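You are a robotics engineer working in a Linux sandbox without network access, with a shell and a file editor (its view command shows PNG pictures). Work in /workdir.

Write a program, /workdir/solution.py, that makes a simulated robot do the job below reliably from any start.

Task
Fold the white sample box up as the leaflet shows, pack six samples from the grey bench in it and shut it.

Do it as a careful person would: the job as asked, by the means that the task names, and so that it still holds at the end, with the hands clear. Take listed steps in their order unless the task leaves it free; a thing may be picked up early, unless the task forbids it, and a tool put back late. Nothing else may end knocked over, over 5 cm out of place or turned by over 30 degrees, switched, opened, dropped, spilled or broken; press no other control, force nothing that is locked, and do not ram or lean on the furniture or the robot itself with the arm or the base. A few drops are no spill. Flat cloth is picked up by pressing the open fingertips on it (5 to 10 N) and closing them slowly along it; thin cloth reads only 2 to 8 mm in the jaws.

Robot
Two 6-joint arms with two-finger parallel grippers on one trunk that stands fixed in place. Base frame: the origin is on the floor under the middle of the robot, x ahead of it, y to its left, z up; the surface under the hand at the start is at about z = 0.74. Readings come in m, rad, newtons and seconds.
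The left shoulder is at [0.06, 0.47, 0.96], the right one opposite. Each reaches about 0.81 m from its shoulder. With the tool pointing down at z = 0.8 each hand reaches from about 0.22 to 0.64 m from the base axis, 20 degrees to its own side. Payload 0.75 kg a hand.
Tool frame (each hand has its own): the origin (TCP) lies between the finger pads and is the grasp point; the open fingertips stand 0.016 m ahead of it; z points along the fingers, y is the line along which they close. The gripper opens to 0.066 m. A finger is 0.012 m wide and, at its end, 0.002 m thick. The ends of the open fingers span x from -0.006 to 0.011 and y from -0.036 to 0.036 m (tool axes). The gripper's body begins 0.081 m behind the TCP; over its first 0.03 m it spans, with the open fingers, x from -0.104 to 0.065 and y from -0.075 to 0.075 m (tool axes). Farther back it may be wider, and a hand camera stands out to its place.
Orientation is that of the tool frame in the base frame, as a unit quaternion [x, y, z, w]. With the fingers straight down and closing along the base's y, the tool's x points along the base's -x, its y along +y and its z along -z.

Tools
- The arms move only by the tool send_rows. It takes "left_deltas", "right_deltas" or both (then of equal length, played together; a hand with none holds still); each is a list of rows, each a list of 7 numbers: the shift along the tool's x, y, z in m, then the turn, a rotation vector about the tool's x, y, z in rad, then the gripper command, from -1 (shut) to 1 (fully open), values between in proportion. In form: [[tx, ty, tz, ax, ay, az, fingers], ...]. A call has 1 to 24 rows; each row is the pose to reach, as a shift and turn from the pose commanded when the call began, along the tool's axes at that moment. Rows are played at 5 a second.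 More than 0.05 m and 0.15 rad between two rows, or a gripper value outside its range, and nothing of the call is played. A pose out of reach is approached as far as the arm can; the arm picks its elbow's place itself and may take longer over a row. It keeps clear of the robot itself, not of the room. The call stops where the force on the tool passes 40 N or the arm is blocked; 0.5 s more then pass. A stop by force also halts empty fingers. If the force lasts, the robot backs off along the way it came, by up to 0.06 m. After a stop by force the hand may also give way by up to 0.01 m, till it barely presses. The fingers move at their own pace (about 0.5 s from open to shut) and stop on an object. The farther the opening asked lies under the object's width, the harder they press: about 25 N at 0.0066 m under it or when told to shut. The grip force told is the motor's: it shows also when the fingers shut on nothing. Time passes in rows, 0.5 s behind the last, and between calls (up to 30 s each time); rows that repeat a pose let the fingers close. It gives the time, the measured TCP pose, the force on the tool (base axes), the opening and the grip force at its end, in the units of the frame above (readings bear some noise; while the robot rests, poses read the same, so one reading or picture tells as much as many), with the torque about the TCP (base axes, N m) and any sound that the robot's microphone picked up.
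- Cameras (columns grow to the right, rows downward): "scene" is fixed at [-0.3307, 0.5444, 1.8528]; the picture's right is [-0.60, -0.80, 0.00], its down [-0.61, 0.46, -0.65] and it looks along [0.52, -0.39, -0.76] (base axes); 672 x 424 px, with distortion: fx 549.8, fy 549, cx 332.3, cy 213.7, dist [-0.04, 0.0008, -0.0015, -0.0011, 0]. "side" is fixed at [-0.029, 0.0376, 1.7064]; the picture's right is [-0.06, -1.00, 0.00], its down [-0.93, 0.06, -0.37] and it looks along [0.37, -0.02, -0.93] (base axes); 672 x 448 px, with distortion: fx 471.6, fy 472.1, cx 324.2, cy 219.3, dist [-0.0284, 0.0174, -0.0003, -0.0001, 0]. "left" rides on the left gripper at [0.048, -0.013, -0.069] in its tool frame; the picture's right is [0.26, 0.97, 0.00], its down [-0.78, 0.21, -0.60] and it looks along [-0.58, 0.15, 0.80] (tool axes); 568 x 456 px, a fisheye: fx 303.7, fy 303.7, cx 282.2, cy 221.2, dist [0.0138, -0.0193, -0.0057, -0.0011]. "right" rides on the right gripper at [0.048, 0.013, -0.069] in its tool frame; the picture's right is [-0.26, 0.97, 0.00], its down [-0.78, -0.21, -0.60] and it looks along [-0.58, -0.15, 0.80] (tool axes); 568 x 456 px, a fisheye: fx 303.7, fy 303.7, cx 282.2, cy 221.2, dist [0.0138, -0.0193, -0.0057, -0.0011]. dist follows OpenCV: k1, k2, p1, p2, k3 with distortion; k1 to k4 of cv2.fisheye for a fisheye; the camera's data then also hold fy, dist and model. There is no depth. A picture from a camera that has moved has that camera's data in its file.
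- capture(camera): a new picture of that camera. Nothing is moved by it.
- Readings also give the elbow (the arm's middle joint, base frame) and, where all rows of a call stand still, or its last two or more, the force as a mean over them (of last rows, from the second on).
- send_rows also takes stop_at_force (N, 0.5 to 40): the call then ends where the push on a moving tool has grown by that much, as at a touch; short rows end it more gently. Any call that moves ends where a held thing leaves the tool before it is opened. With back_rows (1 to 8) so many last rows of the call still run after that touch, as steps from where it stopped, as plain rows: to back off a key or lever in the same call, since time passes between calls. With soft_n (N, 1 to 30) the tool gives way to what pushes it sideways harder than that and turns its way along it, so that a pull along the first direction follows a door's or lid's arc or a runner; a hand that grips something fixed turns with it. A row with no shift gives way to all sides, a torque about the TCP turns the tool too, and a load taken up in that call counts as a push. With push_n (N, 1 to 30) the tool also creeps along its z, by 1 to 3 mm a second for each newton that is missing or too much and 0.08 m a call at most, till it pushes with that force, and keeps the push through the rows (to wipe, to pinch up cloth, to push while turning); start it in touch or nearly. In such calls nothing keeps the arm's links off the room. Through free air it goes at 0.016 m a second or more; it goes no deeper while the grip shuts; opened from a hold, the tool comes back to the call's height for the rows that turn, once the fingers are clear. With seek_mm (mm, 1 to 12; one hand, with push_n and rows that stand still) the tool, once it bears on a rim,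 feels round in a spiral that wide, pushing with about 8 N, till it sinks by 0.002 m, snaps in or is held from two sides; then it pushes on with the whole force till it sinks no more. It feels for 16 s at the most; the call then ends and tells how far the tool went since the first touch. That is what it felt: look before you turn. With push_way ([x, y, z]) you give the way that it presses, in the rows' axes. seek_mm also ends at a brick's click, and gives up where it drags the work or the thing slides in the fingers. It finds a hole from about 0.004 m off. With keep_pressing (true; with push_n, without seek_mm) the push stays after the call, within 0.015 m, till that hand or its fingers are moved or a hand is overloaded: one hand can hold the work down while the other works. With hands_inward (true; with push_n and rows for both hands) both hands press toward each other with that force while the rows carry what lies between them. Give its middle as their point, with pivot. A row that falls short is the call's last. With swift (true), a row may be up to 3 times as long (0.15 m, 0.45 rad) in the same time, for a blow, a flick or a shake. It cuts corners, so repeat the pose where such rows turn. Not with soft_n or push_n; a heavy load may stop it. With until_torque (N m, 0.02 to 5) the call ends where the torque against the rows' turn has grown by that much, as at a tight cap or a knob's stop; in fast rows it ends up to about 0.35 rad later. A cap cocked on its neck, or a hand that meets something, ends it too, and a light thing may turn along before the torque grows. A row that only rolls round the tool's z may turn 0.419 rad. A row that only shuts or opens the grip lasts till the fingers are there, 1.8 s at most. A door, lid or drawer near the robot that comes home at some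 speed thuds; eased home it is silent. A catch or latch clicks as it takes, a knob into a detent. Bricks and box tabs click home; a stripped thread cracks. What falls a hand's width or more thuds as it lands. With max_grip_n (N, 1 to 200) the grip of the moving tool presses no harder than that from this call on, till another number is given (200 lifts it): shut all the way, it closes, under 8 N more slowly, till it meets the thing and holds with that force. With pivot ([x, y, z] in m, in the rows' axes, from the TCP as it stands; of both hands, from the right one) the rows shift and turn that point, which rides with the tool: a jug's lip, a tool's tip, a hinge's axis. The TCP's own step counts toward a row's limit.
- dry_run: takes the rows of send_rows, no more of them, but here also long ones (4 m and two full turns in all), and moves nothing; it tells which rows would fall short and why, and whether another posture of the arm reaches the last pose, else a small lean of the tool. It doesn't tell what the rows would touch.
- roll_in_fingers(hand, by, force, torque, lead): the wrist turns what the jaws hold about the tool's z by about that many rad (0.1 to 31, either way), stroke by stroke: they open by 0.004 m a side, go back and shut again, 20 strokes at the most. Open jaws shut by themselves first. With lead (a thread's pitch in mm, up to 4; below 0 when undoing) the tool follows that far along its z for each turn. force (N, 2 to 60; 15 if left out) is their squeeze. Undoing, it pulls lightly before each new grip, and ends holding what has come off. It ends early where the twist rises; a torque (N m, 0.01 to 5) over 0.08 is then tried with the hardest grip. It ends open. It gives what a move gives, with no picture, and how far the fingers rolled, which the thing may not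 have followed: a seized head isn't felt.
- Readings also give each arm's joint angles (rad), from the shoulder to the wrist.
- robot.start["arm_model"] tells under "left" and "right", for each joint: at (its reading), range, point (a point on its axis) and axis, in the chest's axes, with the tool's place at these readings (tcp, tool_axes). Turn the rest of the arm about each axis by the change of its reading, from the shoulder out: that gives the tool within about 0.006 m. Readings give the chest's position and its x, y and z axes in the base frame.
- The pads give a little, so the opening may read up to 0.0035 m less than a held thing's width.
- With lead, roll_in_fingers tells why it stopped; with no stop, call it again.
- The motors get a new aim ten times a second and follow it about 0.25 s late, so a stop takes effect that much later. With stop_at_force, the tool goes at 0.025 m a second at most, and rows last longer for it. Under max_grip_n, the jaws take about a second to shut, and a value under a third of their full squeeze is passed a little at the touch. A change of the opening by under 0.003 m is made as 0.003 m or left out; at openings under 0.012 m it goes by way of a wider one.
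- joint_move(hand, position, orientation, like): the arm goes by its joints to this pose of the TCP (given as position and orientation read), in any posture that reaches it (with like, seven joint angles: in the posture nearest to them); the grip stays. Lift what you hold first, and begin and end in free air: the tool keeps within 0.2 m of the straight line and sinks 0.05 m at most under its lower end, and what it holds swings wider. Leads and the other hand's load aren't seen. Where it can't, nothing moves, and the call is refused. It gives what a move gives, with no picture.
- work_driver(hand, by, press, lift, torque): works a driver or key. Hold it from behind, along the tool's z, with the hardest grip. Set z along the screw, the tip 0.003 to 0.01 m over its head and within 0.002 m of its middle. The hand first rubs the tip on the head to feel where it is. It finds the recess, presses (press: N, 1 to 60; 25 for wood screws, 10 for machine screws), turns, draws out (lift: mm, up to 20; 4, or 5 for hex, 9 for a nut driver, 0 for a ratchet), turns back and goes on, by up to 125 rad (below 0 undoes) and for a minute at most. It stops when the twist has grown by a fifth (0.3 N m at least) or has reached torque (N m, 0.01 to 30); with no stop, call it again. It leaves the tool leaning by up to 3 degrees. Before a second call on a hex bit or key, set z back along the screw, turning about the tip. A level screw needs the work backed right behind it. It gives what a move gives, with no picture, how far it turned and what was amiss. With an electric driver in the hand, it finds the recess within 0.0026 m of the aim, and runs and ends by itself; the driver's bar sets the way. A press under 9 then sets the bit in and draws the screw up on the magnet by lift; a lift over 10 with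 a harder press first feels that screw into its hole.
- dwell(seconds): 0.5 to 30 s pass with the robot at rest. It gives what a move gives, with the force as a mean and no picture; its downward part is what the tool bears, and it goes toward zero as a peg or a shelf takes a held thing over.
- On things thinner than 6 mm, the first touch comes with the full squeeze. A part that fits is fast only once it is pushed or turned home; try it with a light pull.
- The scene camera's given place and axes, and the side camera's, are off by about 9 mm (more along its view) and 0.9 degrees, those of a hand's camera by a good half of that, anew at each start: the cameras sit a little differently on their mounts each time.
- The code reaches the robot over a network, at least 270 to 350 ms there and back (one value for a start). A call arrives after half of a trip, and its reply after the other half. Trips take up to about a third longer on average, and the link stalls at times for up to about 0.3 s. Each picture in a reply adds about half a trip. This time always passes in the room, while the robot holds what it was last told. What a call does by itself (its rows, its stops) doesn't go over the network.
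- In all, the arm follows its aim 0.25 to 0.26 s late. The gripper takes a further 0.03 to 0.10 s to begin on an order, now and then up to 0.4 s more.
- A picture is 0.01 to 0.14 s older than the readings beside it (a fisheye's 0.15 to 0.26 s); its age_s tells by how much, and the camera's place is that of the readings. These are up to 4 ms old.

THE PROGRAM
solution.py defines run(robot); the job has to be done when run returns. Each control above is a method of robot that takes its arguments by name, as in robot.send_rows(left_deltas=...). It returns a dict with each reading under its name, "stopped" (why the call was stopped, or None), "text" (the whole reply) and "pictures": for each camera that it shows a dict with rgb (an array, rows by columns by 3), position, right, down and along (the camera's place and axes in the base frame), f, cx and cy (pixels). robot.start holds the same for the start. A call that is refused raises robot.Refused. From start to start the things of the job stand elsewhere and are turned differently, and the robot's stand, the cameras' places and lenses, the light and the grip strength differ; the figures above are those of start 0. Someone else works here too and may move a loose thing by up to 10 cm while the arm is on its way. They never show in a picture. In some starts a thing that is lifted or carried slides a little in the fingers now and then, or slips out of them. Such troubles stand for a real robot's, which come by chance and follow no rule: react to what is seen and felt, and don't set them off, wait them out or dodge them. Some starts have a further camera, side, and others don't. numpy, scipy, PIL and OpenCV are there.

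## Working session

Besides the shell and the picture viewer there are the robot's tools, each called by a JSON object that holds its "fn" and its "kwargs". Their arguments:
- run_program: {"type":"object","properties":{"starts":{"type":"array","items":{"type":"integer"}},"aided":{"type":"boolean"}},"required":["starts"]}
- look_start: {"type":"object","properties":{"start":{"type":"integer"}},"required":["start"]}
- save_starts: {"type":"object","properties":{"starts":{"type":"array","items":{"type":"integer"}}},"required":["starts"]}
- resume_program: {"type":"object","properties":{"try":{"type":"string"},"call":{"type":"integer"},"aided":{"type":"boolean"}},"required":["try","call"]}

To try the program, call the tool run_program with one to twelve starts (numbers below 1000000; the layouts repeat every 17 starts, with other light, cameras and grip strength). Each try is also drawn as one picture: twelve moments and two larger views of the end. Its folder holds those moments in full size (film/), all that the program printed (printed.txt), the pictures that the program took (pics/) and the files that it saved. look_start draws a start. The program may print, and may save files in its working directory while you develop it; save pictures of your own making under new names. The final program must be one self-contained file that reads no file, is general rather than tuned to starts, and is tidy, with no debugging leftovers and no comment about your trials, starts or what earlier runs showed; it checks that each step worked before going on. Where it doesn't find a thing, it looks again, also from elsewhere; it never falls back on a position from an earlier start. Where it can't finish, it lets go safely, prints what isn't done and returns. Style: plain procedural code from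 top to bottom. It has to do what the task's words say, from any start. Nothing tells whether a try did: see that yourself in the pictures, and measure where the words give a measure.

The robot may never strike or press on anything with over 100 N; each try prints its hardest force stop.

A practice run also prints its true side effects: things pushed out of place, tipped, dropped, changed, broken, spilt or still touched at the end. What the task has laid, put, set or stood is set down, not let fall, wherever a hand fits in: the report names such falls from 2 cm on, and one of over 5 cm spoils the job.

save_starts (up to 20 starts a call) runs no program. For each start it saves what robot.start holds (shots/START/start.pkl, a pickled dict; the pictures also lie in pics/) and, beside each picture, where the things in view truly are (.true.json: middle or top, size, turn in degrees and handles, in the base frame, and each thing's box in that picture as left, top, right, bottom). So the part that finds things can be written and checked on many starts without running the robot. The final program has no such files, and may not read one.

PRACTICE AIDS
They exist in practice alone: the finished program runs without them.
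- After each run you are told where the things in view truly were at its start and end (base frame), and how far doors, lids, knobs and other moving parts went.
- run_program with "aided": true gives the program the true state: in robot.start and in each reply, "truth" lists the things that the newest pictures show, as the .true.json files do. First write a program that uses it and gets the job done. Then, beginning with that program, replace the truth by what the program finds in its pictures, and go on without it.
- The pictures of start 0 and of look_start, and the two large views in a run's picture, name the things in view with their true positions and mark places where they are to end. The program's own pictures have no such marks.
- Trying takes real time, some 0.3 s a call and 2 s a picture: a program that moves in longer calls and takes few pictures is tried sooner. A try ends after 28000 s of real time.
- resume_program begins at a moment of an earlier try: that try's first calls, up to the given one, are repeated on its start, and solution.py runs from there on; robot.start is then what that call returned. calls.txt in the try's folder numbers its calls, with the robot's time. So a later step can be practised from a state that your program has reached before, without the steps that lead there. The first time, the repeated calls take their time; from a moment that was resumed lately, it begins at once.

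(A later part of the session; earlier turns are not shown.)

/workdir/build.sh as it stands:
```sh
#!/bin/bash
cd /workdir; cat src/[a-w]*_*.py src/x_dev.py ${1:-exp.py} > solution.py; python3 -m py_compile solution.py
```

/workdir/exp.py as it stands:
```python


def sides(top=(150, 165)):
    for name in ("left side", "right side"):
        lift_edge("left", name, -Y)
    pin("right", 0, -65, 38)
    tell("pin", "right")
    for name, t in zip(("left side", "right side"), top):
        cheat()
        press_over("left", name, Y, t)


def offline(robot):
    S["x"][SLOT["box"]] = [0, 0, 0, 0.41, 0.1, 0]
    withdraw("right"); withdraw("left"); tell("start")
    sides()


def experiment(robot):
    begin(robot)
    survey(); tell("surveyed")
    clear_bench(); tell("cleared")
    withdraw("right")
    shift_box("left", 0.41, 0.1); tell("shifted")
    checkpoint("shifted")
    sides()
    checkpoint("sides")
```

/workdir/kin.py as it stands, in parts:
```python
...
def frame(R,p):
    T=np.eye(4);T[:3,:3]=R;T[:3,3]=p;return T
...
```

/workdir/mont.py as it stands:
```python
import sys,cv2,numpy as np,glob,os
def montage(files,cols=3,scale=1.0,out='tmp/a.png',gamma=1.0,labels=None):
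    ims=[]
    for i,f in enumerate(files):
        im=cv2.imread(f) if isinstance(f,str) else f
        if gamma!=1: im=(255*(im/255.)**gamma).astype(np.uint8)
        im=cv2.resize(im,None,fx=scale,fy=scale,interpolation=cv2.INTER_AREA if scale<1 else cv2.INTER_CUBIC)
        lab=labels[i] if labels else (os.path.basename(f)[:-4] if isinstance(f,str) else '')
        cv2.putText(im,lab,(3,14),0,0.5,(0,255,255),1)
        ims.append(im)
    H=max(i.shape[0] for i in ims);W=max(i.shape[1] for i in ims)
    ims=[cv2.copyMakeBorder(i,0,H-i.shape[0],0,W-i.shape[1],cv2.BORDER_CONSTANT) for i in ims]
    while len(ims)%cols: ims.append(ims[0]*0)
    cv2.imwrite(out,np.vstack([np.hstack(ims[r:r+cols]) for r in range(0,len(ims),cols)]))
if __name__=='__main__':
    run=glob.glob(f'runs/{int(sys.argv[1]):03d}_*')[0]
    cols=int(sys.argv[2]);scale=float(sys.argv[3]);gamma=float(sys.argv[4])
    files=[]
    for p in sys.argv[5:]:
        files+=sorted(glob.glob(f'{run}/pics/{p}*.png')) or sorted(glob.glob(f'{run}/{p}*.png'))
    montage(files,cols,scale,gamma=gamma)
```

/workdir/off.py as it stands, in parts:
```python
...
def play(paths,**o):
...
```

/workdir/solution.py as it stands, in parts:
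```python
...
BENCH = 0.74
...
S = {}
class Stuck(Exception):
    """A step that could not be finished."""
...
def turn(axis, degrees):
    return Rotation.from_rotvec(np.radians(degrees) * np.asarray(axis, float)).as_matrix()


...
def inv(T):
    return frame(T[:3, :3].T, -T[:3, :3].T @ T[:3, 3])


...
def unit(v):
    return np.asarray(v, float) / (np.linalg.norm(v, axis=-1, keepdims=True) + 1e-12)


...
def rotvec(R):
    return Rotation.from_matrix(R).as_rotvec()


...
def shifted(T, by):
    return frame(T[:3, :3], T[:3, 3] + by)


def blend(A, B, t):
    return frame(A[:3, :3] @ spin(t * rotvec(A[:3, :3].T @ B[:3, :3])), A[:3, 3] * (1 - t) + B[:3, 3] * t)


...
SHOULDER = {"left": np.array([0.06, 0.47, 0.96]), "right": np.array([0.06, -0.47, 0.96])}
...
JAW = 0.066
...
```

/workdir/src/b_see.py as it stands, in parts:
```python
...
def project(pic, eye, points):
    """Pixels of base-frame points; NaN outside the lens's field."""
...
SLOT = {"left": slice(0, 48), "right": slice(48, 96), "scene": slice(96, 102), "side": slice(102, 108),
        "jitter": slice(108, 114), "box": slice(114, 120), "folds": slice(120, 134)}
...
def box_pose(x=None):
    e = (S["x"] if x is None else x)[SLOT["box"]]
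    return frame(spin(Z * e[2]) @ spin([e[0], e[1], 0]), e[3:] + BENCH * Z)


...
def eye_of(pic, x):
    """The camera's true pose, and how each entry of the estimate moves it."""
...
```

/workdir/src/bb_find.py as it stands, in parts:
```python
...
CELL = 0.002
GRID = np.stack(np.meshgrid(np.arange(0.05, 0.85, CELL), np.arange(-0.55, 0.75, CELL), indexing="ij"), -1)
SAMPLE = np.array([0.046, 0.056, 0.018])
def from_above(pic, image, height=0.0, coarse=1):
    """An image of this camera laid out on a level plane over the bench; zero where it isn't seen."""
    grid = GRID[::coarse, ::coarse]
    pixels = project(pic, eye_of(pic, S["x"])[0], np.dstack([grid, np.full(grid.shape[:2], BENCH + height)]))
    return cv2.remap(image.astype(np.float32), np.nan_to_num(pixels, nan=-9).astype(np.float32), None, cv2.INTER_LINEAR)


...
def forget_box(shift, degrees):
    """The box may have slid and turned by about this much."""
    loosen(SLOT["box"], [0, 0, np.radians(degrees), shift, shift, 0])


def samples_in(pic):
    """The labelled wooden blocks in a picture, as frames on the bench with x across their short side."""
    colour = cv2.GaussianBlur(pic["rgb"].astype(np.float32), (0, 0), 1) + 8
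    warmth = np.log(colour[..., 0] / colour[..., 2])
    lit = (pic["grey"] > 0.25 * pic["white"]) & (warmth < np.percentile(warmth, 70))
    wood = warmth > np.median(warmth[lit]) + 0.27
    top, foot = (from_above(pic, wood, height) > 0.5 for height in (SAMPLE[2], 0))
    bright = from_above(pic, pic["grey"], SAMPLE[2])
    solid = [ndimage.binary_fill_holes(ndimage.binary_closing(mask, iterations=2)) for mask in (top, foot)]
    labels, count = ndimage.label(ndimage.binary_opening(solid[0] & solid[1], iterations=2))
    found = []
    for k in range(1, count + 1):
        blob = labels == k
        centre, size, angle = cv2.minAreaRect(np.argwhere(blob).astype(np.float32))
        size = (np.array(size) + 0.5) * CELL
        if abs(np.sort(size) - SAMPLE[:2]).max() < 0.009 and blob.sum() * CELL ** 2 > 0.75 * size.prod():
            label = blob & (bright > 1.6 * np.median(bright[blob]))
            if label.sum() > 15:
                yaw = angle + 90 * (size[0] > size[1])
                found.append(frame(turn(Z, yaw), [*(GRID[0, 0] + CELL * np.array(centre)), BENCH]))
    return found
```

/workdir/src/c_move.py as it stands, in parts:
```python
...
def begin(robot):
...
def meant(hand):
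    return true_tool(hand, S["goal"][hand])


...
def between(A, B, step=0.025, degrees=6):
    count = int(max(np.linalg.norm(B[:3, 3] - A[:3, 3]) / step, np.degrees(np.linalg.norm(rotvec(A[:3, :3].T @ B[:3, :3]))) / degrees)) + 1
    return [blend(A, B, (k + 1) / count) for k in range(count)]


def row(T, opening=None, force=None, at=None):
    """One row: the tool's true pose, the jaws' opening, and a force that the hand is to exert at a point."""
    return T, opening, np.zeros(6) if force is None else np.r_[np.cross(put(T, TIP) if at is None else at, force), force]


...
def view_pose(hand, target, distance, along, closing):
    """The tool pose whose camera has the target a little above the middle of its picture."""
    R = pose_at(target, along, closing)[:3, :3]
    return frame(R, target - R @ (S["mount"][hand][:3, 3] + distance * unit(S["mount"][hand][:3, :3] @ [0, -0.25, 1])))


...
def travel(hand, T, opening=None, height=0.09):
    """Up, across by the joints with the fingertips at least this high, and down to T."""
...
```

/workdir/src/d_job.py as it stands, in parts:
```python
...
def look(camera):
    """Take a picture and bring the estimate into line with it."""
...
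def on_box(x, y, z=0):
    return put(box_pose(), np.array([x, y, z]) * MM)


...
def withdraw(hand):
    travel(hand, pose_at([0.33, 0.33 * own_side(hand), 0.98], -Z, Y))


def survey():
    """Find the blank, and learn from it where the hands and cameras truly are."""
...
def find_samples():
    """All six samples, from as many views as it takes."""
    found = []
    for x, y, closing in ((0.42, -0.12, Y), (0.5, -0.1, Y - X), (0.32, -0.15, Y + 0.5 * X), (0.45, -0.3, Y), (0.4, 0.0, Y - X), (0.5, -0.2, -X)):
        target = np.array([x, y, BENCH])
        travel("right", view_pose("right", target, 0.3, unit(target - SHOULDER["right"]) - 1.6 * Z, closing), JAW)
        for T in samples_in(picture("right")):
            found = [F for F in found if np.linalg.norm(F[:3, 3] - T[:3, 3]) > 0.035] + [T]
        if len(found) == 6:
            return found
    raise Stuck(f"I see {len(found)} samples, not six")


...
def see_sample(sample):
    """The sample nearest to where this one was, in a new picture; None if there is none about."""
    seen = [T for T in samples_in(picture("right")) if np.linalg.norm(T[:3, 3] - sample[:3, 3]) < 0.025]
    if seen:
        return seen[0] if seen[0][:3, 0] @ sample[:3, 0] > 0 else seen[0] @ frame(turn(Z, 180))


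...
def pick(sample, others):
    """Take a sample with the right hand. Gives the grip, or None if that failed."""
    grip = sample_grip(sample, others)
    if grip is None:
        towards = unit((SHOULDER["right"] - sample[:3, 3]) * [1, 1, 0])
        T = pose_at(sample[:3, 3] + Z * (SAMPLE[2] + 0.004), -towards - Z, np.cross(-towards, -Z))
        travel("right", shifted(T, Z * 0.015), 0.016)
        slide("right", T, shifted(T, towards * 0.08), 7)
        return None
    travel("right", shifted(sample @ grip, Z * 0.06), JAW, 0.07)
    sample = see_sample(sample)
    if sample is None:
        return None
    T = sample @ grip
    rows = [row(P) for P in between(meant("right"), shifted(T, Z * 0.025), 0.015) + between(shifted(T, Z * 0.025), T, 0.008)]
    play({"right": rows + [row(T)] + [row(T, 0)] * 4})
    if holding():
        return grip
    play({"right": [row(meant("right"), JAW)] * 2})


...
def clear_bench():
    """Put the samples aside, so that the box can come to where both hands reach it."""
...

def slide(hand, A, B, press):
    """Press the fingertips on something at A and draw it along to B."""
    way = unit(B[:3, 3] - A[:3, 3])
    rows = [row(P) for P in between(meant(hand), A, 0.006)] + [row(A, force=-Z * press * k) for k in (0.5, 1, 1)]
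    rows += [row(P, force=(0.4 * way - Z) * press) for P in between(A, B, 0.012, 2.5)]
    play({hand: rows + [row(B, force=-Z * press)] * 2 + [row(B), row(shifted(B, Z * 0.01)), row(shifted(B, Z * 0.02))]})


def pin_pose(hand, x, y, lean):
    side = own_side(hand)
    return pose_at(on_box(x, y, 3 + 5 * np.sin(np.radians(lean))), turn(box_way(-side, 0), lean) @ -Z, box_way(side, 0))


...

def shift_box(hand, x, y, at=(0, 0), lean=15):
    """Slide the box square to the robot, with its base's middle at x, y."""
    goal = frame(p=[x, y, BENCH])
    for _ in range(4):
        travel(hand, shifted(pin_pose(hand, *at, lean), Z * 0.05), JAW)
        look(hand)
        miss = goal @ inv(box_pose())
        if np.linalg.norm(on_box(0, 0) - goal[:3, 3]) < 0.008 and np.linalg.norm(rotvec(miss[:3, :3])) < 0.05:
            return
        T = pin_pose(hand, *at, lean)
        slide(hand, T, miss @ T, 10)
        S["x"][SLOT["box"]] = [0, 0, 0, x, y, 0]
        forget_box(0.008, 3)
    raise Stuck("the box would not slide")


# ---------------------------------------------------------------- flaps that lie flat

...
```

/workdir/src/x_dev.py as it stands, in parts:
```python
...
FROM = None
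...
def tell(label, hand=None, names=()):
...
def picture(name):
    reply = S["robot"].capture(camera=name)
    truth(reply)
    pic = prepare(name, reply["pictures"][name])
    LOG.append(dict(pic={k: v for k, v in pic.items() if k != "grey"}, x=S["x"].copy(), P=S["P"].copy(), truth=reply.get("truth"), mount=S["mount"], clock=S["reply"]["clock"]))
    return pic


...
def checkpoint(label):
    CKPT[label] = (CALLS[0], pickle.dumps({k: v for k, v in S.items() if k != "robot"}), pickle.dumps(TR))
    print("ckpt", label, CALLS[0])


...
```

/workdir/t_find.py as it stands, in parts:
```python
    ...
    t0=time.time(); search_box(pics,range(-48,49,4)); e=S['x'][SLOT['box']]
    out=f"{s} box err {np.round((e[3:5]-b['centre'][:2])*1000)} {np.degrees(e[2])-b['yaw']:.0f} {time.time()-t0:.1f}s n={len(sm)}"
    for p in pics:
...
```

```bash
cd /workdir
python3 - <<'E'
s=open('/workdir/src/d_job.py').read()
a=s.index('def slide(hand'); b=s.index('def pin_pose')
s=s[:a]+'''def slide(poses, motion, press):
    """Press fingertips on something, {hand: pose}, and carry them through a motion along the bench."""
    count = max(len(between(T, motion @ T, 0.012, 2.5)) for T in poses.values())
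    paths = {}
    for hand, A in poses.items():
        B = motion @ A
        way = unit(B[:3, 3] - A[:3, 3])
        rows = [row(blend(meant(hand), A, t)) for t in (0.3, 0.55, 0.75, 0.9, 1)] + [row(A, force=-Z * press * k) for k in (0.5, 1, 1)]
        rows += [row(blend(A, B, t), force=(0.4 * way - Z) * press) for t in np.linspace(0, 1, count + 1)[1:]]
        paths[hand] = rows + [row(B, force=-Z * press)] * 2 + [row(shifted(B, Z * up)) for up in (0, 0.01, 0.025)]
    play(paths)


'''+s[b:]
s=s.replace('slide("right", T, shifted(T, towards * 0.08), 7)','slide({"right": T}, frame(p=towards * 0.08), 7)')
a=s.index('def shift_box'); b=s.index('# ---------------------------------------------------------------- flaps')
s=s[:a]+'''def shift_box(hand, x, y):
    """Slide the box square to the robot, with its base's middle at x, y. Turning it takes both hands."""
    for _ in range(6):
        travel(hand, shifted(pin_pose(hand, 0, 0, 20), Z * 0.04), JAW)
        look(hand)
        centre, askew = on_box(0, 0), abs(S["x"][SLOT["box"]][2]) > np.radians(2.5)
        if not askew and np.linalg.norm(centre[:2] - [x, y]) < 0.008:
            return
        if askew and centre[1] < 0.115:
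            poses = {"left": pin_pose("left", 0, 190, 15), "right": pin_pose("right", 0, -10, 30)}
            for each, T in poses.items():
                travel(each, shifted(T, Z * 0.03), JAW)
            goal = frame(p=[x, y, BENCH])
        else:
            poses = {hand: pin_pose(hand, 0, 0, 20)}
            goal = frame(box_pose()[:3, :3], [min(x, centre[0]) if askew else x, y, BENCH])
        slide(poses, goal @ inv(box_pose()), 10)
        S["x"][SLOT["box"]] = [0, 0, rotvec(goal[:3, :3])[2], *goal[:2, 3], 0]
        forget_box(0.008, 3)
        for each in set(poses) - {hand}:
            withdraw(each)
    raise Stuck("the box would not slide")


'''+s[b:]
open('/workdir/src/d_job.py','w').write(s)
s=open('/workdir/exp.py').read()
s=s.replace('''    begin(robot)
    survey(); tell("surveyed")
    clear_bench(); tell("cleared")
    withdraw("right")
    shift_box("left", 0.41, 0.1); tell("shifted")
    checkpoint("shifted")
''','''    if not FROM:
        begin(robot)
        survey(); tell("surveyed")
        clear_bench(); tell("cleared")
        withdraw("right")
        checkpoint("cleared")
    if FROM in (None, "cleared"):
        shift_box("left", 0.41, 0.1); tell("shifted")
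        checkpoint("shifted")
''')
open('/workdir/exp.py','w').write(s)
E
./build.sh
```

```text
(no output)
```

{"fn": "run_program", "kwargs": {"starts": [7,2], "aided": true}}

```text
start 7: the program crashed; ended at 116 s after 53 calls; force stops 0; side effects: none; picture: runs/016_start7/film.png
truly, at the start (base frame, m): white sample box middle [0.389, 0.145, 0.741], turned 8.0 degrees; sample middle [0.488, -0.149, 0.749], turned -88.0 degrees; white sample box inside top [0.389, 0.146, 0.743], turned 8.0 degrees; sample middle [0.519, -0.224, 0.749], turned -82.0 degrees; sample middle [0.422, -0.239, 0.749], turned -78.0 degrees; sample middle [0.321, -0.248, 0.749], turned -67.0 degrees; sample middle [0.405, -0.112, 0.749], turned -96.0 degrees; sample middle [0.318, -0.102, 0.749], turned -119.0 degrees; white sample box front wall middle [0.403, 0.041, 0.741], turned to -0.0 degrees (shut 90.0, open 0.0); white sample box left front ear middle [0.285, 0.023, 0.741], turned to -0.0 degrees (shut 90.0, open 0.0); white sample box wall top middle [0.406, 0.016, 0.741], turned to -0.0 degrees (shut 90.0, open 0.0); white sample box inner wall middle [0.41, -0.01, 0.741], turned to 0.0 degrees (shut 90.0, open 0.0); white sample box left side middle [0.271, 0.129, 0.741], turned to 0.0 degrees (shut 90.0, open 0.0); white sample box right front ear middle [0.521, 0.054, 0.741], turned to -0.0 degrees (shut 90.0, open 0.0); white sample box back wall middle [0.375, 0.248, 0.741], turned to -0.0 degrees (shut 90.0, open 0.0); white sample box right side middle [0.507, 0.16, 0.741], turned to 0.0 degrees (shut 90.0, open 0.0)
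truly, at the end (base frame, m): white sample box middle [0.389, 0.145, 0.741], turned 8.0 degrees; sample middle [0.592, -0.371, 0.749], turned -180.0 degrees; white sample box inside top [0.389, 0.146, 0.743], turned 8.0 degrees; sample middle [0.511, -0.372, 0.749], turned -180.0 degrees; sample middle [0.429, -0.371, 0.749], turned -179.0 degrees; sample middle [0.451, -0.193, 0.749], turned -94.0 degrees; sample middle [0.405, -0.112, 0.749], turned -96.0 degrees; sample middle [0.318, -0.102, 0.749], turned -119.0 degrees; white sample box lid middle [0.362, 0.346, 0.741], turned to 0.0 degrees (shut 90.0, open 0.0); white sample box left lid wing middle [0.254, 0.335, 0.741], turned to 0.0 degrees (shut 90.0, open 0.0); white sample box back wall middle [0.375, 0.248, 0.741], turned to -0.0 degrees (shut 90.0, open 0.0); white sample box lid flap middle [0.35, 0.44, 0.741], turned to 0.0 degrees (shut 90.0, open 0.0); white sample box left back ear middle [0.258, 0.232, 0.741], turned to 0.0 degrees (shut 90.0, open 0.0); white sample box right lid wing middle [0.47, 0.363, 0.741], turned to 0.0 degrees (shut 90.0, open 0.0); white sample box right back ear middle [0.493, 0.263, 0.741], turned to 0.0 degrees (shut 90.0, open 0.0); white sample box left side middle [0.271, 0.129, 0.741], turned to 0.0 degrees (shut 90.0, open 0.0)
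truly, parts that move: white sample box front wall turns from 90 (shut) to 0 (open) degrees: -0 at the start, -0 to -0 on the way, -0 at the end; white sample box left front ear turns from 90 (shut) to 0 (open) degrees: -0 at the start, -0 to -0 on the way, -0 at the end; white sample box wall top turns from 90 (shut) to 0 (open) degrees: -0 at the start, -0 to -0 on the way, -0 at the end; white sample box inner wall turns from 90 (shut) to 0 (open) degrees: 0 at the start, 0 to 0 on the way, 0 at the end; white sample box left side turns from 90 (shut) to 0 (open) degrees: 0 at the start, 0 to 0 on the way, 0 at the end; white sample box right front ear turns from 90 (shut) to 0 (open) degrees: -0 at the start, -0 to -0 on the way, -0 at the end; white sample box back wall turns from 90 (shut) to 0 (open) degrees: -0 at the start, -0 to -0 on the way, -0 at the end; white sample box right side turns from 90 (shut) to 0 (open) degrees: 0 at the start, 0 to 0 on the way, 0 at the end
   look left err 4,-1,-0.3 
   look left err 4,-2,-0.6 
   look left err 5,-2,-0.5 
   look right err 5,-3,-0.4 
   look right err 2,-6,-1.1 
   look right err 2,-5,-0.9 
33s surveyed: box 389,145,8 
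Traceback (most recent call last):
  File "solution.py", line 1071, in run
    experiment(robot)
    ~~~~~~~~~~^^^^^^^
  File "solution.py", line 1109, in experiment
    clear_bench(); tell("cleared")
    ~~~~~~~~~~~^^
  File "solution.py", line 817, in clear_bench
    samples = find_samples()
  File "solution.py", line 738, in find_samples
    raise Stuck(f"I see {len(found)} samples, not six")
<run_path>.Stuck: I see 5 samples, not six

start 2: the program crashed; ended at 57 s after 30 calls; force stops 0; side effects: none; picture: runs/016_start2/film.png
truly, at the start (base frame, m): white sample box middle [0.465, 0.236, 0.741], turned 31.0 degrees; sample middle [0.601, -0.061, 0.749], turned -93.0 degrees; white sample box inside top [0.464, 0.238, 0.743], turned 31.0 degrees; sample middle [0.499, -0.082, 0.749], turned -85.0 degrees; sample middle [0.413, -0.07, 0.749], turned -60.0 degrees; sample middle [0.527, -0.165, 0.749], turned -94.0 degrees; sample middle [0.531, 0.02, 0.749], turned -68.0 degrees; sample middle [0.394, 0.012, 0.749], turned -81.0 degrees; white sample box left side middle [0.363, 0.175, 0.741], turned to 0.0 degrees (shut 90.0, open 0.0); white sample box left front ear middle [0.417, 0.084, 0.741], turned to -0.0 degrees (shut 90.0, open 0.0); white sample box left back ear middle [0.31, 0.265, 0.741], turned to 0.0 degrees (shut 90.0, open 0.0); white sample box front wall middle [0.518, 0.147, 0.741], turned to -0.0 degrees (shut 90.0, open 0.0); white sample box back wall middle [0.412, 0.326, 0.741], turned to -0.0 degrees (shut 90.0, open 0.0); white sample box wall top middle [0.532, 0.125, 0.741], turned to -0.0 degrees (shut 90.0, open 0.0); white sample box inner wall middle [0.545, 0.103, 0.741], turned to 0.0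 degrees (shut 90.0, open 0.0); white sample box left lid wing middle [0.266, 0.358, 0.741], turned to 0.0 degrees (shut 90.0, open 0.0)
truly, at the end (base frame, m): white sample box middle [0.465, 0.236, 0.741], turned 31.0 degrees; sample middle [0.601, -0.061, 0.749], turned -93.0 degrees; white sample box inside top [0.464, 0.238, 0.743], turned 31.0 degrees; sample middle [0.499, -0.082, 0.749], turned -85.0 degrees; sample middle [0.413, -0.07, 0.749], turned -60.0 degrees; sample middle [0.527, -0.165, 0.749], turned -94.0 degrees; sample middle [0.531, 0.02, 0.749], turned -68.0 degrees; sample middle [0.394, 0.012, 0.749], turned -81.0 degrees; white sample box left back ear middle [0.31, 0.265, 0.741], turned to 0.0 degrees (shut 90.0, open 0.0); white sample box left lid wing middle [0.266, 0.358, 0.741], turned to 0.0 degrees (shut 90.0, open 0.0); white sample box back wall middle [0.412, 0.326, 0.741], turned to -0.0 degrees (shut 90.0, open 0.0); white sample box lid middle [0.361, 0.411, 0.741], turned to -0.0 degrees (shut 90.0, open 0.0); white sample box left side middle [0.363, 0.175, 0.741], turned to 0.0 degrees (shut 90.0, open 0.0); white sample box lid flap middle [0.313, 0.492, 0.741], turned to 0.0 degrees (shut 90.0, open 0.0); white sample box right lid wing middle [0.453, 0.469, 0.741], turned to 0.0 degrees (shut 90.0, open 0.0); white sample box right back ear middle [0.514, 0.386, 0.741], turned to 0.0 degrees (shut 90.0, open 0.0)
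truly, parts that move: white sample box left side turns from 90 (shut) to 0 (open) degrees: 0 at the start, 0 to 0 on the way, 0 at the end; white sample box left front ear turns from 90 (shut) to 0 (open) degrees: -0 at the start, -0 to -0 on the way, -0 at the end; white sample box left back ear turns from 90 (shut) to 0 (open) degrees: 0 at the start, 0 to 0 on the way, 0 at the end; white sample box front wall turns from 90 (shut) to 0 (open) degrees: -0 at the start, -0 to -0 on the way, -0 at the end; white sample box back wall turns from 90 (shut) to 0 (open) degrees: -0 at the start, -0 to -0 on the way, -0 at the end; white sample box wall top turns from 90 (shut) to 0 (open) degrees: -0 at the start, -0 to -0 on the way, -0 at the end; white sample box inner wall turns from 90 (shut) to 0 (open) degrees: 0 at the start, 0 to 0 on the way, 0 at the end; white sample box left lid wing turns from 90 (shut) to 0 (open) degrees: 0 at the start, 0 to 0 on the way, 0 at the end
   look left err -7,-3,4.2 
   look left err -4,3,1.5 
   look right err -5,-3,-0.7 
   look right err -4,-2,-0.6 
   look right err -4,-2,-0.6 
35s surveyed: box 465,236,31 
Traceback (most recent call last):
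  File "solution.py", line 1071, in run
    experiment(robot)
    ~~~~~~~~~~^^^^^^^
  File "solution.py", line 1109, in experiment
    clear_bench(); tell("cleared")
    ~~~~~~~~~~~^^
  File "solution.py", line 801, in clear_bench
    samples = find_samples()
  File "solution.py", line 738, in find_samples
    raise Stuck(f"I see {len(found)} samples, not six")
<run_path>.Stuck: I see 5 samples, not six
```

```bash
cd /workdir; cat > lg.py <<'E'
import glob,pickle,json,sys,time
exec(''.join(open(f).read() for f in sorted(glob.glob('/workdir/src/[a-w]*_*.py'))))
from mont import montage
np.set_printoptions(precision=2,suppress=True,linewidth=180)
def load(run,start): return pickle.load(open(f'/workdir/runs/{int(run):03d}_start{start}/log.pkl','rb'))
def pics(log,cam=None): return [e for e in log if 'pic' in e and cam in (None,e['pic']['camera'])]
def use(e):
    S.update(x=e['x'].copy(),P=e['P'].copy(),mount=e['mount'])
    p=dict(e['pic']); p['grey']=cv2.GaussianBlur(p['rgb'].min(2).astype(np.float32),(0,0),0.7); return p
def things(e,name): return [t for t in e['truth'] or [] if t['name']==name]
E
cat > tmp/t2.py <<'E'
exec(open('lg.py').read())
ims=[]
for st in (7,2):
    for e in pics(load(16,st),'right')[-6:][:4]:
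        p=use(e); f=samples_in(p)
        colour = cv2.GaussianBlur(p["rgb"].astype(np.float32), (0, 0), 1) + 8
        warmth = np.log(colour[..., 0] / colour[..., 2])
        lit = (p["grey"] > 0.25 * p["white"]) & (warmth < np.percentile(warmth, 70))
        wood = warmth > np.median(warmth[lit]) + 0.27
        im=p['rgb'][:,:,::-1].copy(); im[wood^ndimage.binary_erosion(wood)]=(255,0,255)
        for T in f: cv2.circle(im,tuple(project(p,eye_of(p,S['x'])[0],T[:3,3]+Z*.018).astype(int).tolist()),4,(0,255,0),-1)
        ims.append(im)
montage(ims,4,0.8)
E
python3 tmp/t2.py; tail -25 runs/016_start7/calls.txt | cut -c1-150
```

```text
29 59.0 s capture
30 62.9 s send_rows
31 67.8 s send_rows
32 70.0 s send_rows
33 74.7 s send_rows
34 75.0 s capture
35 79.0 s send_rows
36 83.3 s send_rows
37 85.5 s send_rows
38 90.0 s send_rows
39 90.3 s capture
40 94.5 s send_rows
41 96.1 s send_rows
42 99.3 s send_rows
43 99.7 s capture
44 102.4 s send_rows
45 102.7 s capture
46 106.2 s send_rows
47 106.5 s capture
48 109.1 s send_rows
49 109.4 s capture
50 112.0 s send_rows
51 112.3 s capture
52 115.2 s send_rows
53 115.5 s capture
```

View /workdir/tmp/a.png

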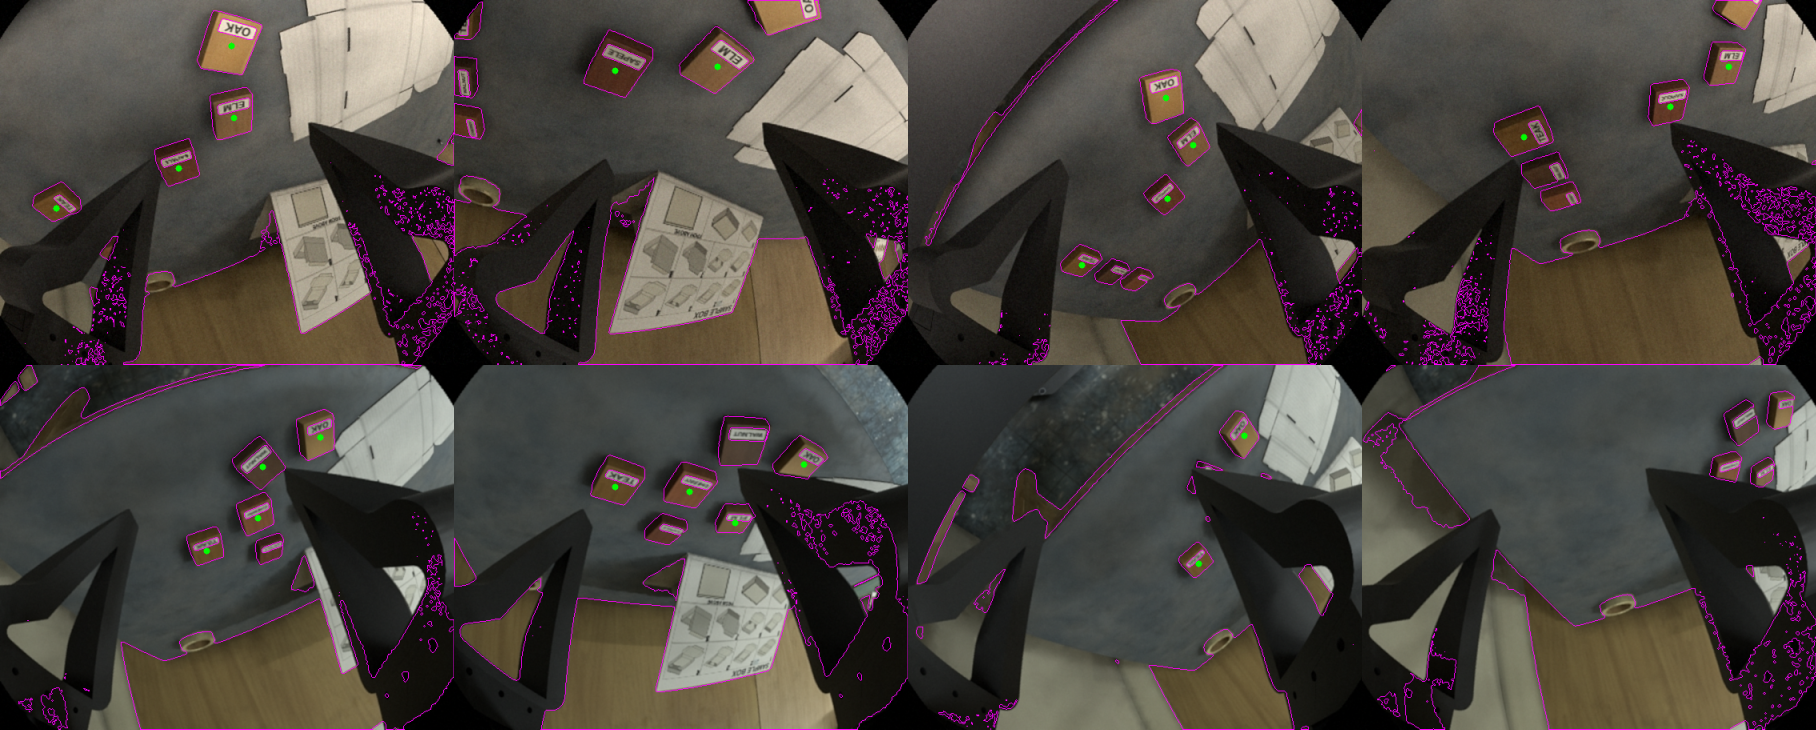

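```bash
cd /workdir; python3 - <<'E'
s=open('/workdir/src/bb_find.py').read()
a=s.index('def samples_in')
s=s[:a]+'''def wood_in(pic):
    """How much each pixel looks like wood rather than bench or card, from 0 to 1."""
    colour = cv2.GaussianBlur(pic["rgb"].astype(np.float32), (0, 0), 0.8) + 8
    warmth = np.log(colour[..., 0] / colour[..., 2])
    lit = (pic["grey"] > 0.25 * pic["white"]) & (warmth < np.percentile(warmth, 70))
    return np.clip((warmth - np.median(warmth[lit]) - 0.2) / 0.2, 0, 1)


def samples_in(pic):
    """The labelled wooden blocks in a picture, as frames on the bench with x across their short side."""
    wood = wood_in(pic)
    top, foot, seen = from_above(pic, wood, SAMPLE[2]), from_above(pic, wood), from_above(pic, np.ones(wood.shape))
    bright = from_above(pic, np.log(pic["grey"] + 8), SAMPLE[2])
    offsets = (np.moveaxis(np.mgrid[-23:24, -23:24], 0, -1)) * CELL
    best, yaws = np.zeros(top.shape), np.zeros(top.shape)

    def mean(image, mask):
        return cv2.filter2D(image, -1, mask.astype(np.float32) / mask.sum(), borderType=cv2.BORDER_CONSTANT)

    for yaw in range(0, 360, 5):
        across, along = np.moveaxis(offsets @ turn(Z, yaw)[:2, :2], -1, 0)
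        outside = np.maximum(abs(across) - SAMPLE[0] / 2, abs(along) - SAMPLE[1] / 2)
        body, label = (outside < 0) & (along < 0.008), (abs(across) < 0.018) & (abs(along - 0.0165) < 0.006)
        score = mean(top, body) - 0.5 * mean(top, label) - mean(np.minimum(top, foot), (outside > 0) & (outside < 0.008))
        score *= np.clip((mean(bright, label) - mean(bright, body)) / 0.3, 0, 1)
        yaws[score > best], best = yaw, np.maximum(best, score)
    best *= ndimage.minimum_filter(seen, 25) > 0.5
    found = []
    while best.max() > 0.58:
        cell = np.unravel_index(best.argmax(), best.shape)
        found.append(frame(turn(Z, yaws[cell]), [*GRID[cell], BENCH]))
        if DEBUG: print(round(best.max(), 2), end=" ")
        best[np.linalg.norm(GRID - GRID[cell], axis=2) < 0.04] = 0
    return found
DEBUG = False
'''
open('/workdir/src/bb_find.py','w').write(s)
E
cat > tmp/t2.py <<'E'
exec(open('lg.py').read().replace('XX',''))
exec(open('src/bb_find.py').read().replace('> 0.58','> 0.3'))
DEBUG=True
for run,st in ((16,7),(16,2),(15,2)):
    for e in pics(load(run,st),'right')[3:12]:
        p=use(e); t0=time.time(); f=samples_in(p); sm=things(e,'sample'); errs=[]
        for T in f:
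            t=min(sm,key=lambda t:np.linalg.norm(T[:2,3]-t['centre'][:2]))
            errs.append(f"{np.linalg.norm(T[:2,3]-t['centre'][:2])*1000:.0f}/{(np.degrees(np.arctan2(T[1,0],T[0,0]))-t['yaw']+90)%180-90:.0f}")
        print('|',*errs,f'{time.time()-t0:.1f}s')
E
python3 tmp/t2.py
```

```text
0.95 0.94 0.93 0.93 0.92 0.65 0.63 0.57 0.5 0.49 0.49 0.48 0.46 0.41 0.36 0.34 0.33 0.31 | 4/2 6/1 7/-2 6/-1 22/-3 25/78 366/52 26/-88 290/-87 348/82 343/82 42/48 34/78 250/-82 43/51 370/-8 330/82 33/88 3.0s
0.97 0.93 0.9 0.69 0.6 0.6 0.59 0.5 0.49 0.47 0.46 0.43 0.42 0.41 0.38 0.38 0.32 0.31 | 5/-2 4/1 19/2 16/78 375/67 33/82 246/-77 288/-77 30/78 340/82 42/33 361/-77 264/42 305/-88 207/-57 40/-53 700/29 44/86 3.0s
0.94 0.91 0.89 0.73 0.65 0.59 0.55 0.53 0.52 0.51 0.51 0.5 0.5 0.49 0.48 0.45 0.44 0.41 0.41 0.38 0.38 0.38 0.37 0.36 0.33 0.32 0.31 | 4/-4 5/-2 19/2 394/82 34/-3 196/88 24/-82 416/-72 434/47 273/-88 370/62 340/82 227/88 370/-82 327/82 250/-77 401/-67 443/43 269/-58 44/-84 373/88 387/-8 277/-62 391/-47 339/37 509/-72 36/-68 2.9s
0.95 0.94 0.89 0.8 0.73 0.73 0.71 0.7 0.69 0.66 0.65 0.61 0.57 0.56 0.55 0.5 0.5 0.49 0.49 0.47 0.46 0.45 0.44 0.44 0.43 0.39 0.37 0.35 0.35 0.34 0.33 0.33 0.32 0.31 0.31 | 5/-2 5/2 19/-3 49/2 204/0 216/-72 50/18 232/0 37/-81 527/-47 266/0 257/-77 367/88 232/-82 240/0 324/77 34/82 269/82 430/-47 177/-47 34/-89 202/-90 355/-47 298/-72 42/56 487/-47 287/52 300/0 259/-52 23/82 557/68 551/-47 47/0 316/-67 342/-84 3.0s
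0.97 0.95 0.94 0.86 0.8 0.53 0.53 0.53 0.52 0.51 0.49 0.47 0.38 0.37 0.34 0.32 0.32 | 4/-2 19/-3 5/0 277/0 27/0 256/-90 285/67 435/88 330/82 42/0 241/0 243/-20 319/-42 42/35 358/-32 235/-30 160/30 2.8s
0.95 0.94 0.74 0.58 0.56 0.53 0.51 0.49 0.47 0.47 0.4 0.39 0.39 0.38 | 18/3 22/0 42/0 272/-82 264/-45 243/-30 312/-87 342/88 232/88 354/88 240/0 45/-1 290/88 197/63 2.8s
0.94 0.94 0.92 0.91 0.63 0.62 0.59 0.58 0.51 0.47 0.45 0.44 0.43 0.37 0.37 0.36 0.36 | 6/1 6/-1 7/-1 21/-1 24/-86 245/-30 37/74 33/0 332/-86 240/0 32/-75 41/-1 44/54 43/51 371/84 296/-51 45/-71 2.8s
0.97 0.93 0.76 0.61 0.6 0.56 0.55 0.49 0.48 0.47 0.45 0.45 0.4 0.4 0.38 0.36 0.33 | 5/-1 6/-4 39/85 244/-15 332/-71 14/85 289/-71 766/29 240/0 312/44 813/29 35/-30 46/0 344/15 411/-86 253/-46 40/-26 3.0s
0.95 0.94 0.93 0.92 0.92 0.84 0.75 0.65 0.58 0.57 0.56 0.53 0.42 0.38 0.37 0.35 0.34 0.33 0.32 0.31 | 12/0 8/-4 11/-1 8/-1 9/-1 35/0 32/0 35/79 30/0 45/-6 247/0 40/-25 37/-1 240/10 47/9 44/-89 199/64 47/79 235/0 42/4 3.0s
0.92 0.92 0.91 0.88 0.86 0.81 0.72 0.66 0.63 0.63 0.61 0.6 0.59 0.55 0.55 0.48 0.45 0.45 0.43 0.4 0.4 | 4/1 1/-2 4/0 4/0 17/4 409/69 183/-72 49/4 255/-87 46/13 216/-35 144/-67 415/-86 369/69 447/69 44/46 45/55 35/-86 37/40 47/10 41/-87 3.1s
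0.94 0.93 0.93 0.91 0.82 0.82 0.77 0.65 0.65 0.63 0.6 0.55 0.52 0.52 0.52 0.45 0.43 0.42 0.39 0.38 0.38 0.38 0.36 0.36 0.35 0.33 0.33 0.32 0.31 0.31 0.31 0.31 | 3/-2 5/0 5/-1 3/-2 5/0 148/-62 6/-4 407/84 49/18 44/73 187/-62 270/-87 51/4 43/61 43/70 48/-87 229/-62 110/-42 530/-9 147/81 714/-9 45/30 44/89 456/-9 175/1 369/84 417/-9 39/-37 636/-19 707/-22 38/-72 37/55 3.1s
0.91 0.82 0.79 0.71 0.7 0.69 0.64 0.52 0.47 0.45 0.38 0.36 0.31 | 2/1 21/4 407/69 47/4 444/79 414/-86 258/30 367/69 52/11 211/-65 38/-86 42/-84 377/84 3.0s
0.86 0.84 0.84 0.83 0.71 0.68 0.67 0.66 0.62 0.62 0.58 0.57 0.55 0.54 0.53 0.46 0.44 0.42 0.39 0.38 0.37 0.35 0.34 0.3 | 1/-5 18/1 46/3 4/-2 40/81 417/-86 47/25 336/84 377/79 2/0 315/-86 467/-86 46/15 307/-86 370/-86 324/-86 289/69 410/69 301/-86 39/40 40/-80 344/-86 45/73 50/68 3.0s
0.91 0.9 0.89 0.89 0.73 0.73 0.69 0.62 0.58 0.55 0.51 0.5 0.48 0.45 0.44 0.42 0.42 0.41 0.34 0.33 0.33 | 6/1 3/-2 5/0 5/-1 169/-72 49/3 51/4 209/-72 32/85 175/6 134/-52 47/40 215/-29 167/6 47/46 23/73 253/-87 48/5 44/79 56/-62 25/70 3.0s
0.94 0.93 0.92 0.9 0.85 0.82 0.75 0.75 0.62 0.62 0.58 0.54 0.52 0.44 0.43 0.42 0.41 0.41 0.37 0.37 0.37 0.36 0.36 0.33 0.33 0.33 | 15/3 5/-1 5/0 4/-2 18/-4 132/-42 42/88 49/13 41/85 173/-42 39/-67 42/79 43/35 302/-42 26/-30 25/-82 214/-42 92/13 35/-15 30/81 255/-42 53/-1 37/-46 47/68 44/-47 245/-87 3.0s
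0.93 0.92 0.91 0.9 0.86 0.81 0.71 0.66 0.65 0.64 0.63 0.58 0.55 0.55 0.55 0.5 0.49 0.48 0.46 0.43 0.4 0.35 0.31 | 3/0 3/1 21/3 1/0 1/-1 408/69 178/-72 47/4 255/-87 216/-35 43/13 413/-86 447/-86 141/-52 371/49 30/-72 218/-77 41/41 47/30 37/35 46/5 41/84 39/4 3.0s
0.94 0.93 0.92 0.9 0.83 0.82 0.75 0.65 0.63 0.63 0.57 0.55 0.52 0.51 0.5 0.5 0.46 0.46 0.42 0.41 0.4 0.39 0.38 0.38 0.33 0.32 0.31 0.31 0.31 | 17/3 3/0 15/4 4/-2 4/-5 152/-62 6/-4 48/23 42/83 405/84 192/-62 270/-87 51/4 42/45 115/-42 43/66 46/-87 36/-81 171/11 38/-77 520/-19 147/81 43/40 714/-9 480/-9 648/-19 560/-19 240/-87 368/84 2.9s
0.96 0.84 0.51 0.31 | 5/-1 16/5 39/-67 151/-52 2.8s
0.94 0.94 0.94 0.9 0.68 0.6 0.59 0.58 0.55 0.37 0.36 0.36 0.36 0.34 0.33 | 5/-2 6/3 14/0 13/-0 181/-77 145/-62 49/3 220/-77 51/3 47/40 30/-85 250/75 34/11 218/-67 113/-52 2.8s
0.94 0.92 0.67 0.52 0.42 0.41 0.37 0.37 0.35 | 5/0 6/3 189/-72 229/-72 33/-7 32/60 46/18 270/58 106/78 2.8s
0.96 0.4 | 13/3 242/-82 2.8s
0.94 0.91 0.54 0.35 0.35 | 7/3 6/1 54/-12 36/85 45/88 2.8s
0.85 0.33 | 5/-2 243/-87 2.8s
```

```bash
cd /workdir; python3 - <<'E'
s=open('/workdir/src/bb_find.py').read()
a=s.index('def wood_in')
s=s[:a]+'''def wood_in(pic):
    """How much each pixel looks like wood rather than bench, card or robot, from 0 to 1."""
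    colour = cv2.GaussianBlur(pic["rgb"].astype(np.float32), (0, 0), 0.8) + 8
    warmth = np.log(colour[..., 0] / colour[..., 2])
    lit = (pic["grey"] > 0.25 * pic["white"]) & (warmth < np.percentile(warmth, 70))
    return np.clip((warmth - np.median(warmth[lit]) - 0.2) / 0.2, 0, 1) * np.clip((colour[..., 0] - 26) / 8, 0, 1)


def samples_in(pic):
    """The labelled wooden blocks in a picture, as frames on the bench with x across their short side."""
    wood, area = wood_in(pic), np.s_[50:330, 30:400]
    top, foot = from_above(pic, wood, SAMPLE[2])[area], from_above(pic, wood)[area]
    pale = from_above(pic, np.minimum(pic["grey"], 90), SAMPLE[2])[area] * (1 - top)
    offsets = np.moveaxis(np.mgrid[-23:24, -23:24], 0, -1) * CELL
    best, yaws = np.zeros(top.shape), np.zeros(top.shape)
    for yaw in range(0, 360, 5):
        across, along = np.moveaxis(offsets @ turn(Z, yaw)[:2, :2], -1, 0)
        outside = np.maximum(abs(across) - SAMPLE[0] / 2, abs(along) - SAMPLE[1] / 2)
        body, label, ring = (np.float32(mask / mask.sum()) for mask in (
            (outside < 0) & (along < 0.008), (abs(across) < 0.018) & (abs(along - 0.0165) < 0.006), (outside > 0) & (outside < 0.008)))
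        score = cv2.filter2D(top, -1, body - 0.5 * label) - 1.3 * cv2.filter2D(np.minimum(top, foot), -1, ring)
        score *= np.clip(cv2.filter2D(pale, -1, label) / 30, 0, 1)
        yaws[score > best], best = yaw, np.maximum(best, score)
    found = []
    while best.max() > 0.65:
        cell = np.unravel_index(best.argmax(), best.shape)
        found.append(frame(turn(Z, yaws[cell]), [*GRID[area][cell], BENCH]))
        if DEBUG: print(round(best.max(), 2), end=" ")
        best[np.linalg.norm(GRID[area] - GRID[area][cell], axis=2) < 0.052] = 0
    return found
DEBUG = False
'''
open('/workdir/src/bb_find.py','w').write(s)
E
sed -i "s/'> 0.58','> 0.3'/'> 0.65','> 0.45'/" tmp/t2.py; python3 tmp/t2.py
```

```text
0.95 0.95 0.94 0.93 0.91 0.71 0.54 | 17/-3 24/-1 6/1 7/-2 22/-3 23/88 43/-8 1.0s
0.97 0.96 0.95 0.87 0.77 0.55 | 5/-2 21/-4 18/-2 6/-3 15/89 238/88 1.0s
0.94 0.94 0.87 0.54 0.49 | 16/-2 20/1 19/2 195/53 36/62 1.0s
0.95 0.94 0.87 0.74 0.69 0.65 0.63 0.49 | 16/2 5/-2 6/-3 227/-72 33/-86 54/-8 54/18 176/63 1.0s
0.96 0.94 0.94 0.79 | 4/-2 5/0 19/-3 26/0 1.0s
0.94 0.94 0.63 0.52 | 5/0 18/3 48/0 236/88 1.1s
0.94 0.94 0.91 0.89 0.54 0.47 0.46 | 24/-1 6/1 7/-1 7/-1 33/0 46/9 51/4 1.1s
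0.97 0.96 0.76 0.72 0.57 0.56 0.55 | 5/-1 21/-4 16/89 39/85 14/80 30/0 289/-86 1.1s
0.95 0.94 0.93 0.91 0.9 0.8 0.7 0.51 0.5 0.49 | 12/0 24/-1 8/-4 11/-1 9/-1 33/0 32/0 42/9 51/4 42/20 1.1s
0.9 0.9 0.9 0.85 0.83 0.64 0.59 0.49 0.46 | 4/1 1/-2 4/0 4/0 17/4 49/4 216/-35 51/-42 132/-52 1.1s
0.93 0.92 0.91 0.9 0.82 0.77 0.74 0.57 | 3/-2 5/0 5/-1 3/-2 5/0 6/-4 139/-87 55/3 1.1s
0.89 0.77 0.66 0.64 | 2/1 3/4 257/30 51/4 1.1s
0.9 0.86 0.83 0.8 0.65 0.64 0.57 0.51 0.51 0.49 0.48 | 3/-4 1/-5 46/3 21/-2 47/20 341/-86 52/46 19/75 315/-86 307/-86 53/10 1.1s
0.9 0.89 0.88 0.87 0.67 0.61 0.57 0.57 0.5 | 14/1 3/-2 5/0 5/-1 55/-2 57/4 32/85 39/1 176/6 1.1s
0.94 0.93 0.92 0.92 0.92 0.89 0.67 0.61 0.58 0.56 0.46 | 15/3 16/-0 15/-1 133/-42 14/-4 4/-2 53/18 45/78 38/5 39/4 44/35 1.1s
0.92 0.91 0.89 0.87 0.83 0.62 0.6 0.58 0.48 | 3/0 3/1 21/3 1/0 1/-1 216/-35 44/-87 53/4 133/-52 1.1s
0.94 0.91 0.9 0.89 0.83 0.78 0.74 0.64 0.62 0.59 | 17/3 3/0 15/4 17/-2 5/0 139/-87 6/-4 48/18 37/4 40/83 1.1s
0.97 0.93 0.53 | 13/-1 15/-5 30/-42 1.1s
0.93 0.93 0.93 0.89 0.63 0.48 0.48 | 5/-2 6/3 14/0 13/-5 27/1 132/-52 57/-2 1.1s
0.96 0.92 0.58 | 13/-0 6/3 122/63 1.1s
0.96 | 8/3 1.1s
0.96 0.92 | 14/1 7/3 1.1s
0.95 | 7/-2 1.1s
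```

```bash
cd /workdir; python3 - <<'E'
s=open('/workdir/src/bb_find.py').read()
s=s.replace('''    pale = from_above(pic, np.minimum(pic["grey"], 90), SAMPLE[2])[area] * (1 - top)
''','''    bright = from_above(pic, pic["grey"], SAMPLE[2])[area]
    pale = np.clip((bright / (cv2.medianBlur(bright.astype(np.uint8), 61) + 10.0) - 0.9) / 0.5, 0, 1).astype(np.float32) * (1 - top)
''').replace('''        score = cv2.filter2D(top, -1, body - 0.5 * label) - 1.3 * cv2.filter2D(np.minimum(top, foot), -1, ring)
        score *= np.clip(cv2.filter2D(pale, -1, label) / 30, 0, 1)
''','''        score = cv2.filter2D(top, -1, body - 0.3 * label) - 1.3 * cv2.filter2D(np.minimum(top, foot), -1, ring)
        score *= np.sqrt(np.clip(cv2.filter2D(pale, -1, label - ring) / 0.6, 0, 1))
''')
open('/workdir/src/bb_find.py','w').write(s)
E
python3 tmp/t2.py
```

```text
0.95 0.94 0.93 0.93 0.91 | 6/2 6/-4 6/-1 7/-2 9/2 1.0s
0.97 0.93 0.93 0.88 0.6 | 5/-2 4/-4 5/-2 6/2 3/4 1.0s
0.9 0.87 0.82 0.52 | 5/-2 4/-3 20/6 198/63 1.0s
0.95 0.94 0.89 0.62 0.57 0.56 0.51 | 5/-2 5/2 6/-3 25/4 226/88 194/-67 41/61 1.0s
0.96 0.94 0.93 0.55 | 4/-2 5/0 4/2 23/0 1.0s
0.95 0.92 0.49 | 4/0 4/-2 231/88 1.0s
0.94 0.93 0.91 0.9 | 6/-4 6/-1 7/-1 7/-1 1.0s
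0.97 0.93 0.62 0.59 | 5/-1 6/1 5/0 3/4 1.0s
0.95 0.93 0.92 0.91 0.9 0.79 | 12/0 8/-4 11/-1 8/-1 9/-1 16/0 1.0s
0.92 0.91 0.9 0.86 0.82 0.53 0.46 | 4/1 1/-2 4/0 4/0 3/-1 229/-30 132/-52 1.0s
0.94 0.92 0.92 0.9 0.82 0.79 0.66 | 3/-2 5/0 5/-1 3/-2 5/0 6/-4 126/-52 1.0s
0.9 0.79 | 2/1 3/4 1.0s
0.91 0.86 0.82 0.62 0.54 0.47 | 3/1 1/-5 4/-2 4/0 53/41 50/68 1.0s
0.91 0.89 0.88 0.87 0.5 | 4/1 3/-2 5/0 5/-1 176/6 1.0s
0.93 0.92 0.91 0.89 0.87 0.69 | 3/3 5/-1 5/0 4/-2 130/-42 17/56 1.1s
0.92 0.92 0.89 0.88 0.84 0.52 0.48 | 3/1 3/0 3/3 1/0 1/-1 229/-30 133/-52 1.1s
0.92 0.92 0.91 0.89 0.83 0.77 0.69 | 3/0 1/-2 3/4 4/-2 5/0 6/-4 126/-52 1.0s
0.96 0.59 0.5 | 5/-1 12/85 28/-32 1.0s
0.93 0.93 0.93 0.9 | 5/-2 6/3 5/0 5/0 1.1s
0.95 0.93 | 5/0 6/3 1.0s
0.97 | 8/3 1.0s
0.93 0.91 | 7/3 6/1 1.0s
0.95 | 7/-2 1.0s
```

```bash
cd /workdir; python3 - <<'E'
s=open('/workdir/src/bb_find.py').read()
s=s.replace('''    found = []
    while best.max() > 0.65:''','''    best[(GRID[area][..., 0] > 0.64) & (GRID[area][..., 1] > -0.12)] = 0
    found = []
    while best.max() > 0.72:''').replace('''        if DEBUG: print(round(best.max(), 2), end=" ")
''','').replace('DEBUG = False\n','')
open('/workdir/src/bb_find.py','w').write(s)
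s=open('/workdir/src/d_job.py').read()
a=s.index('    for x, y, closing in ((0.42, -0.12'); b=s.index('        for T in samples_in(picture("right")):')
s=s[:a]+'''    for x, y in ((0.44, -0.12), (0.53, -0.33), (0.54, -0.06), (0.36, -0.08), (0.4, -0.33), (0.62, -0.2), (0.44, 0.02), (0.3, -0.2)):
        target = np.array([x, y, BENCH])
        outward = unit((target - SHOULDER["right"]) * [1, 1, 0])
        travel("right", view_pose("right", target, 0.3, -Z + 0.1 * outward, np.cross(Z, outward)), JAW)
'''+s[b:]
s=s.replace('sample[:3, 3]) < 0.025]','sample[:3, 3]) < 0.03]')
open('/workdir/src/d_job.py','w').write(s)
E
./build.sh
```

```text
(no output)
```

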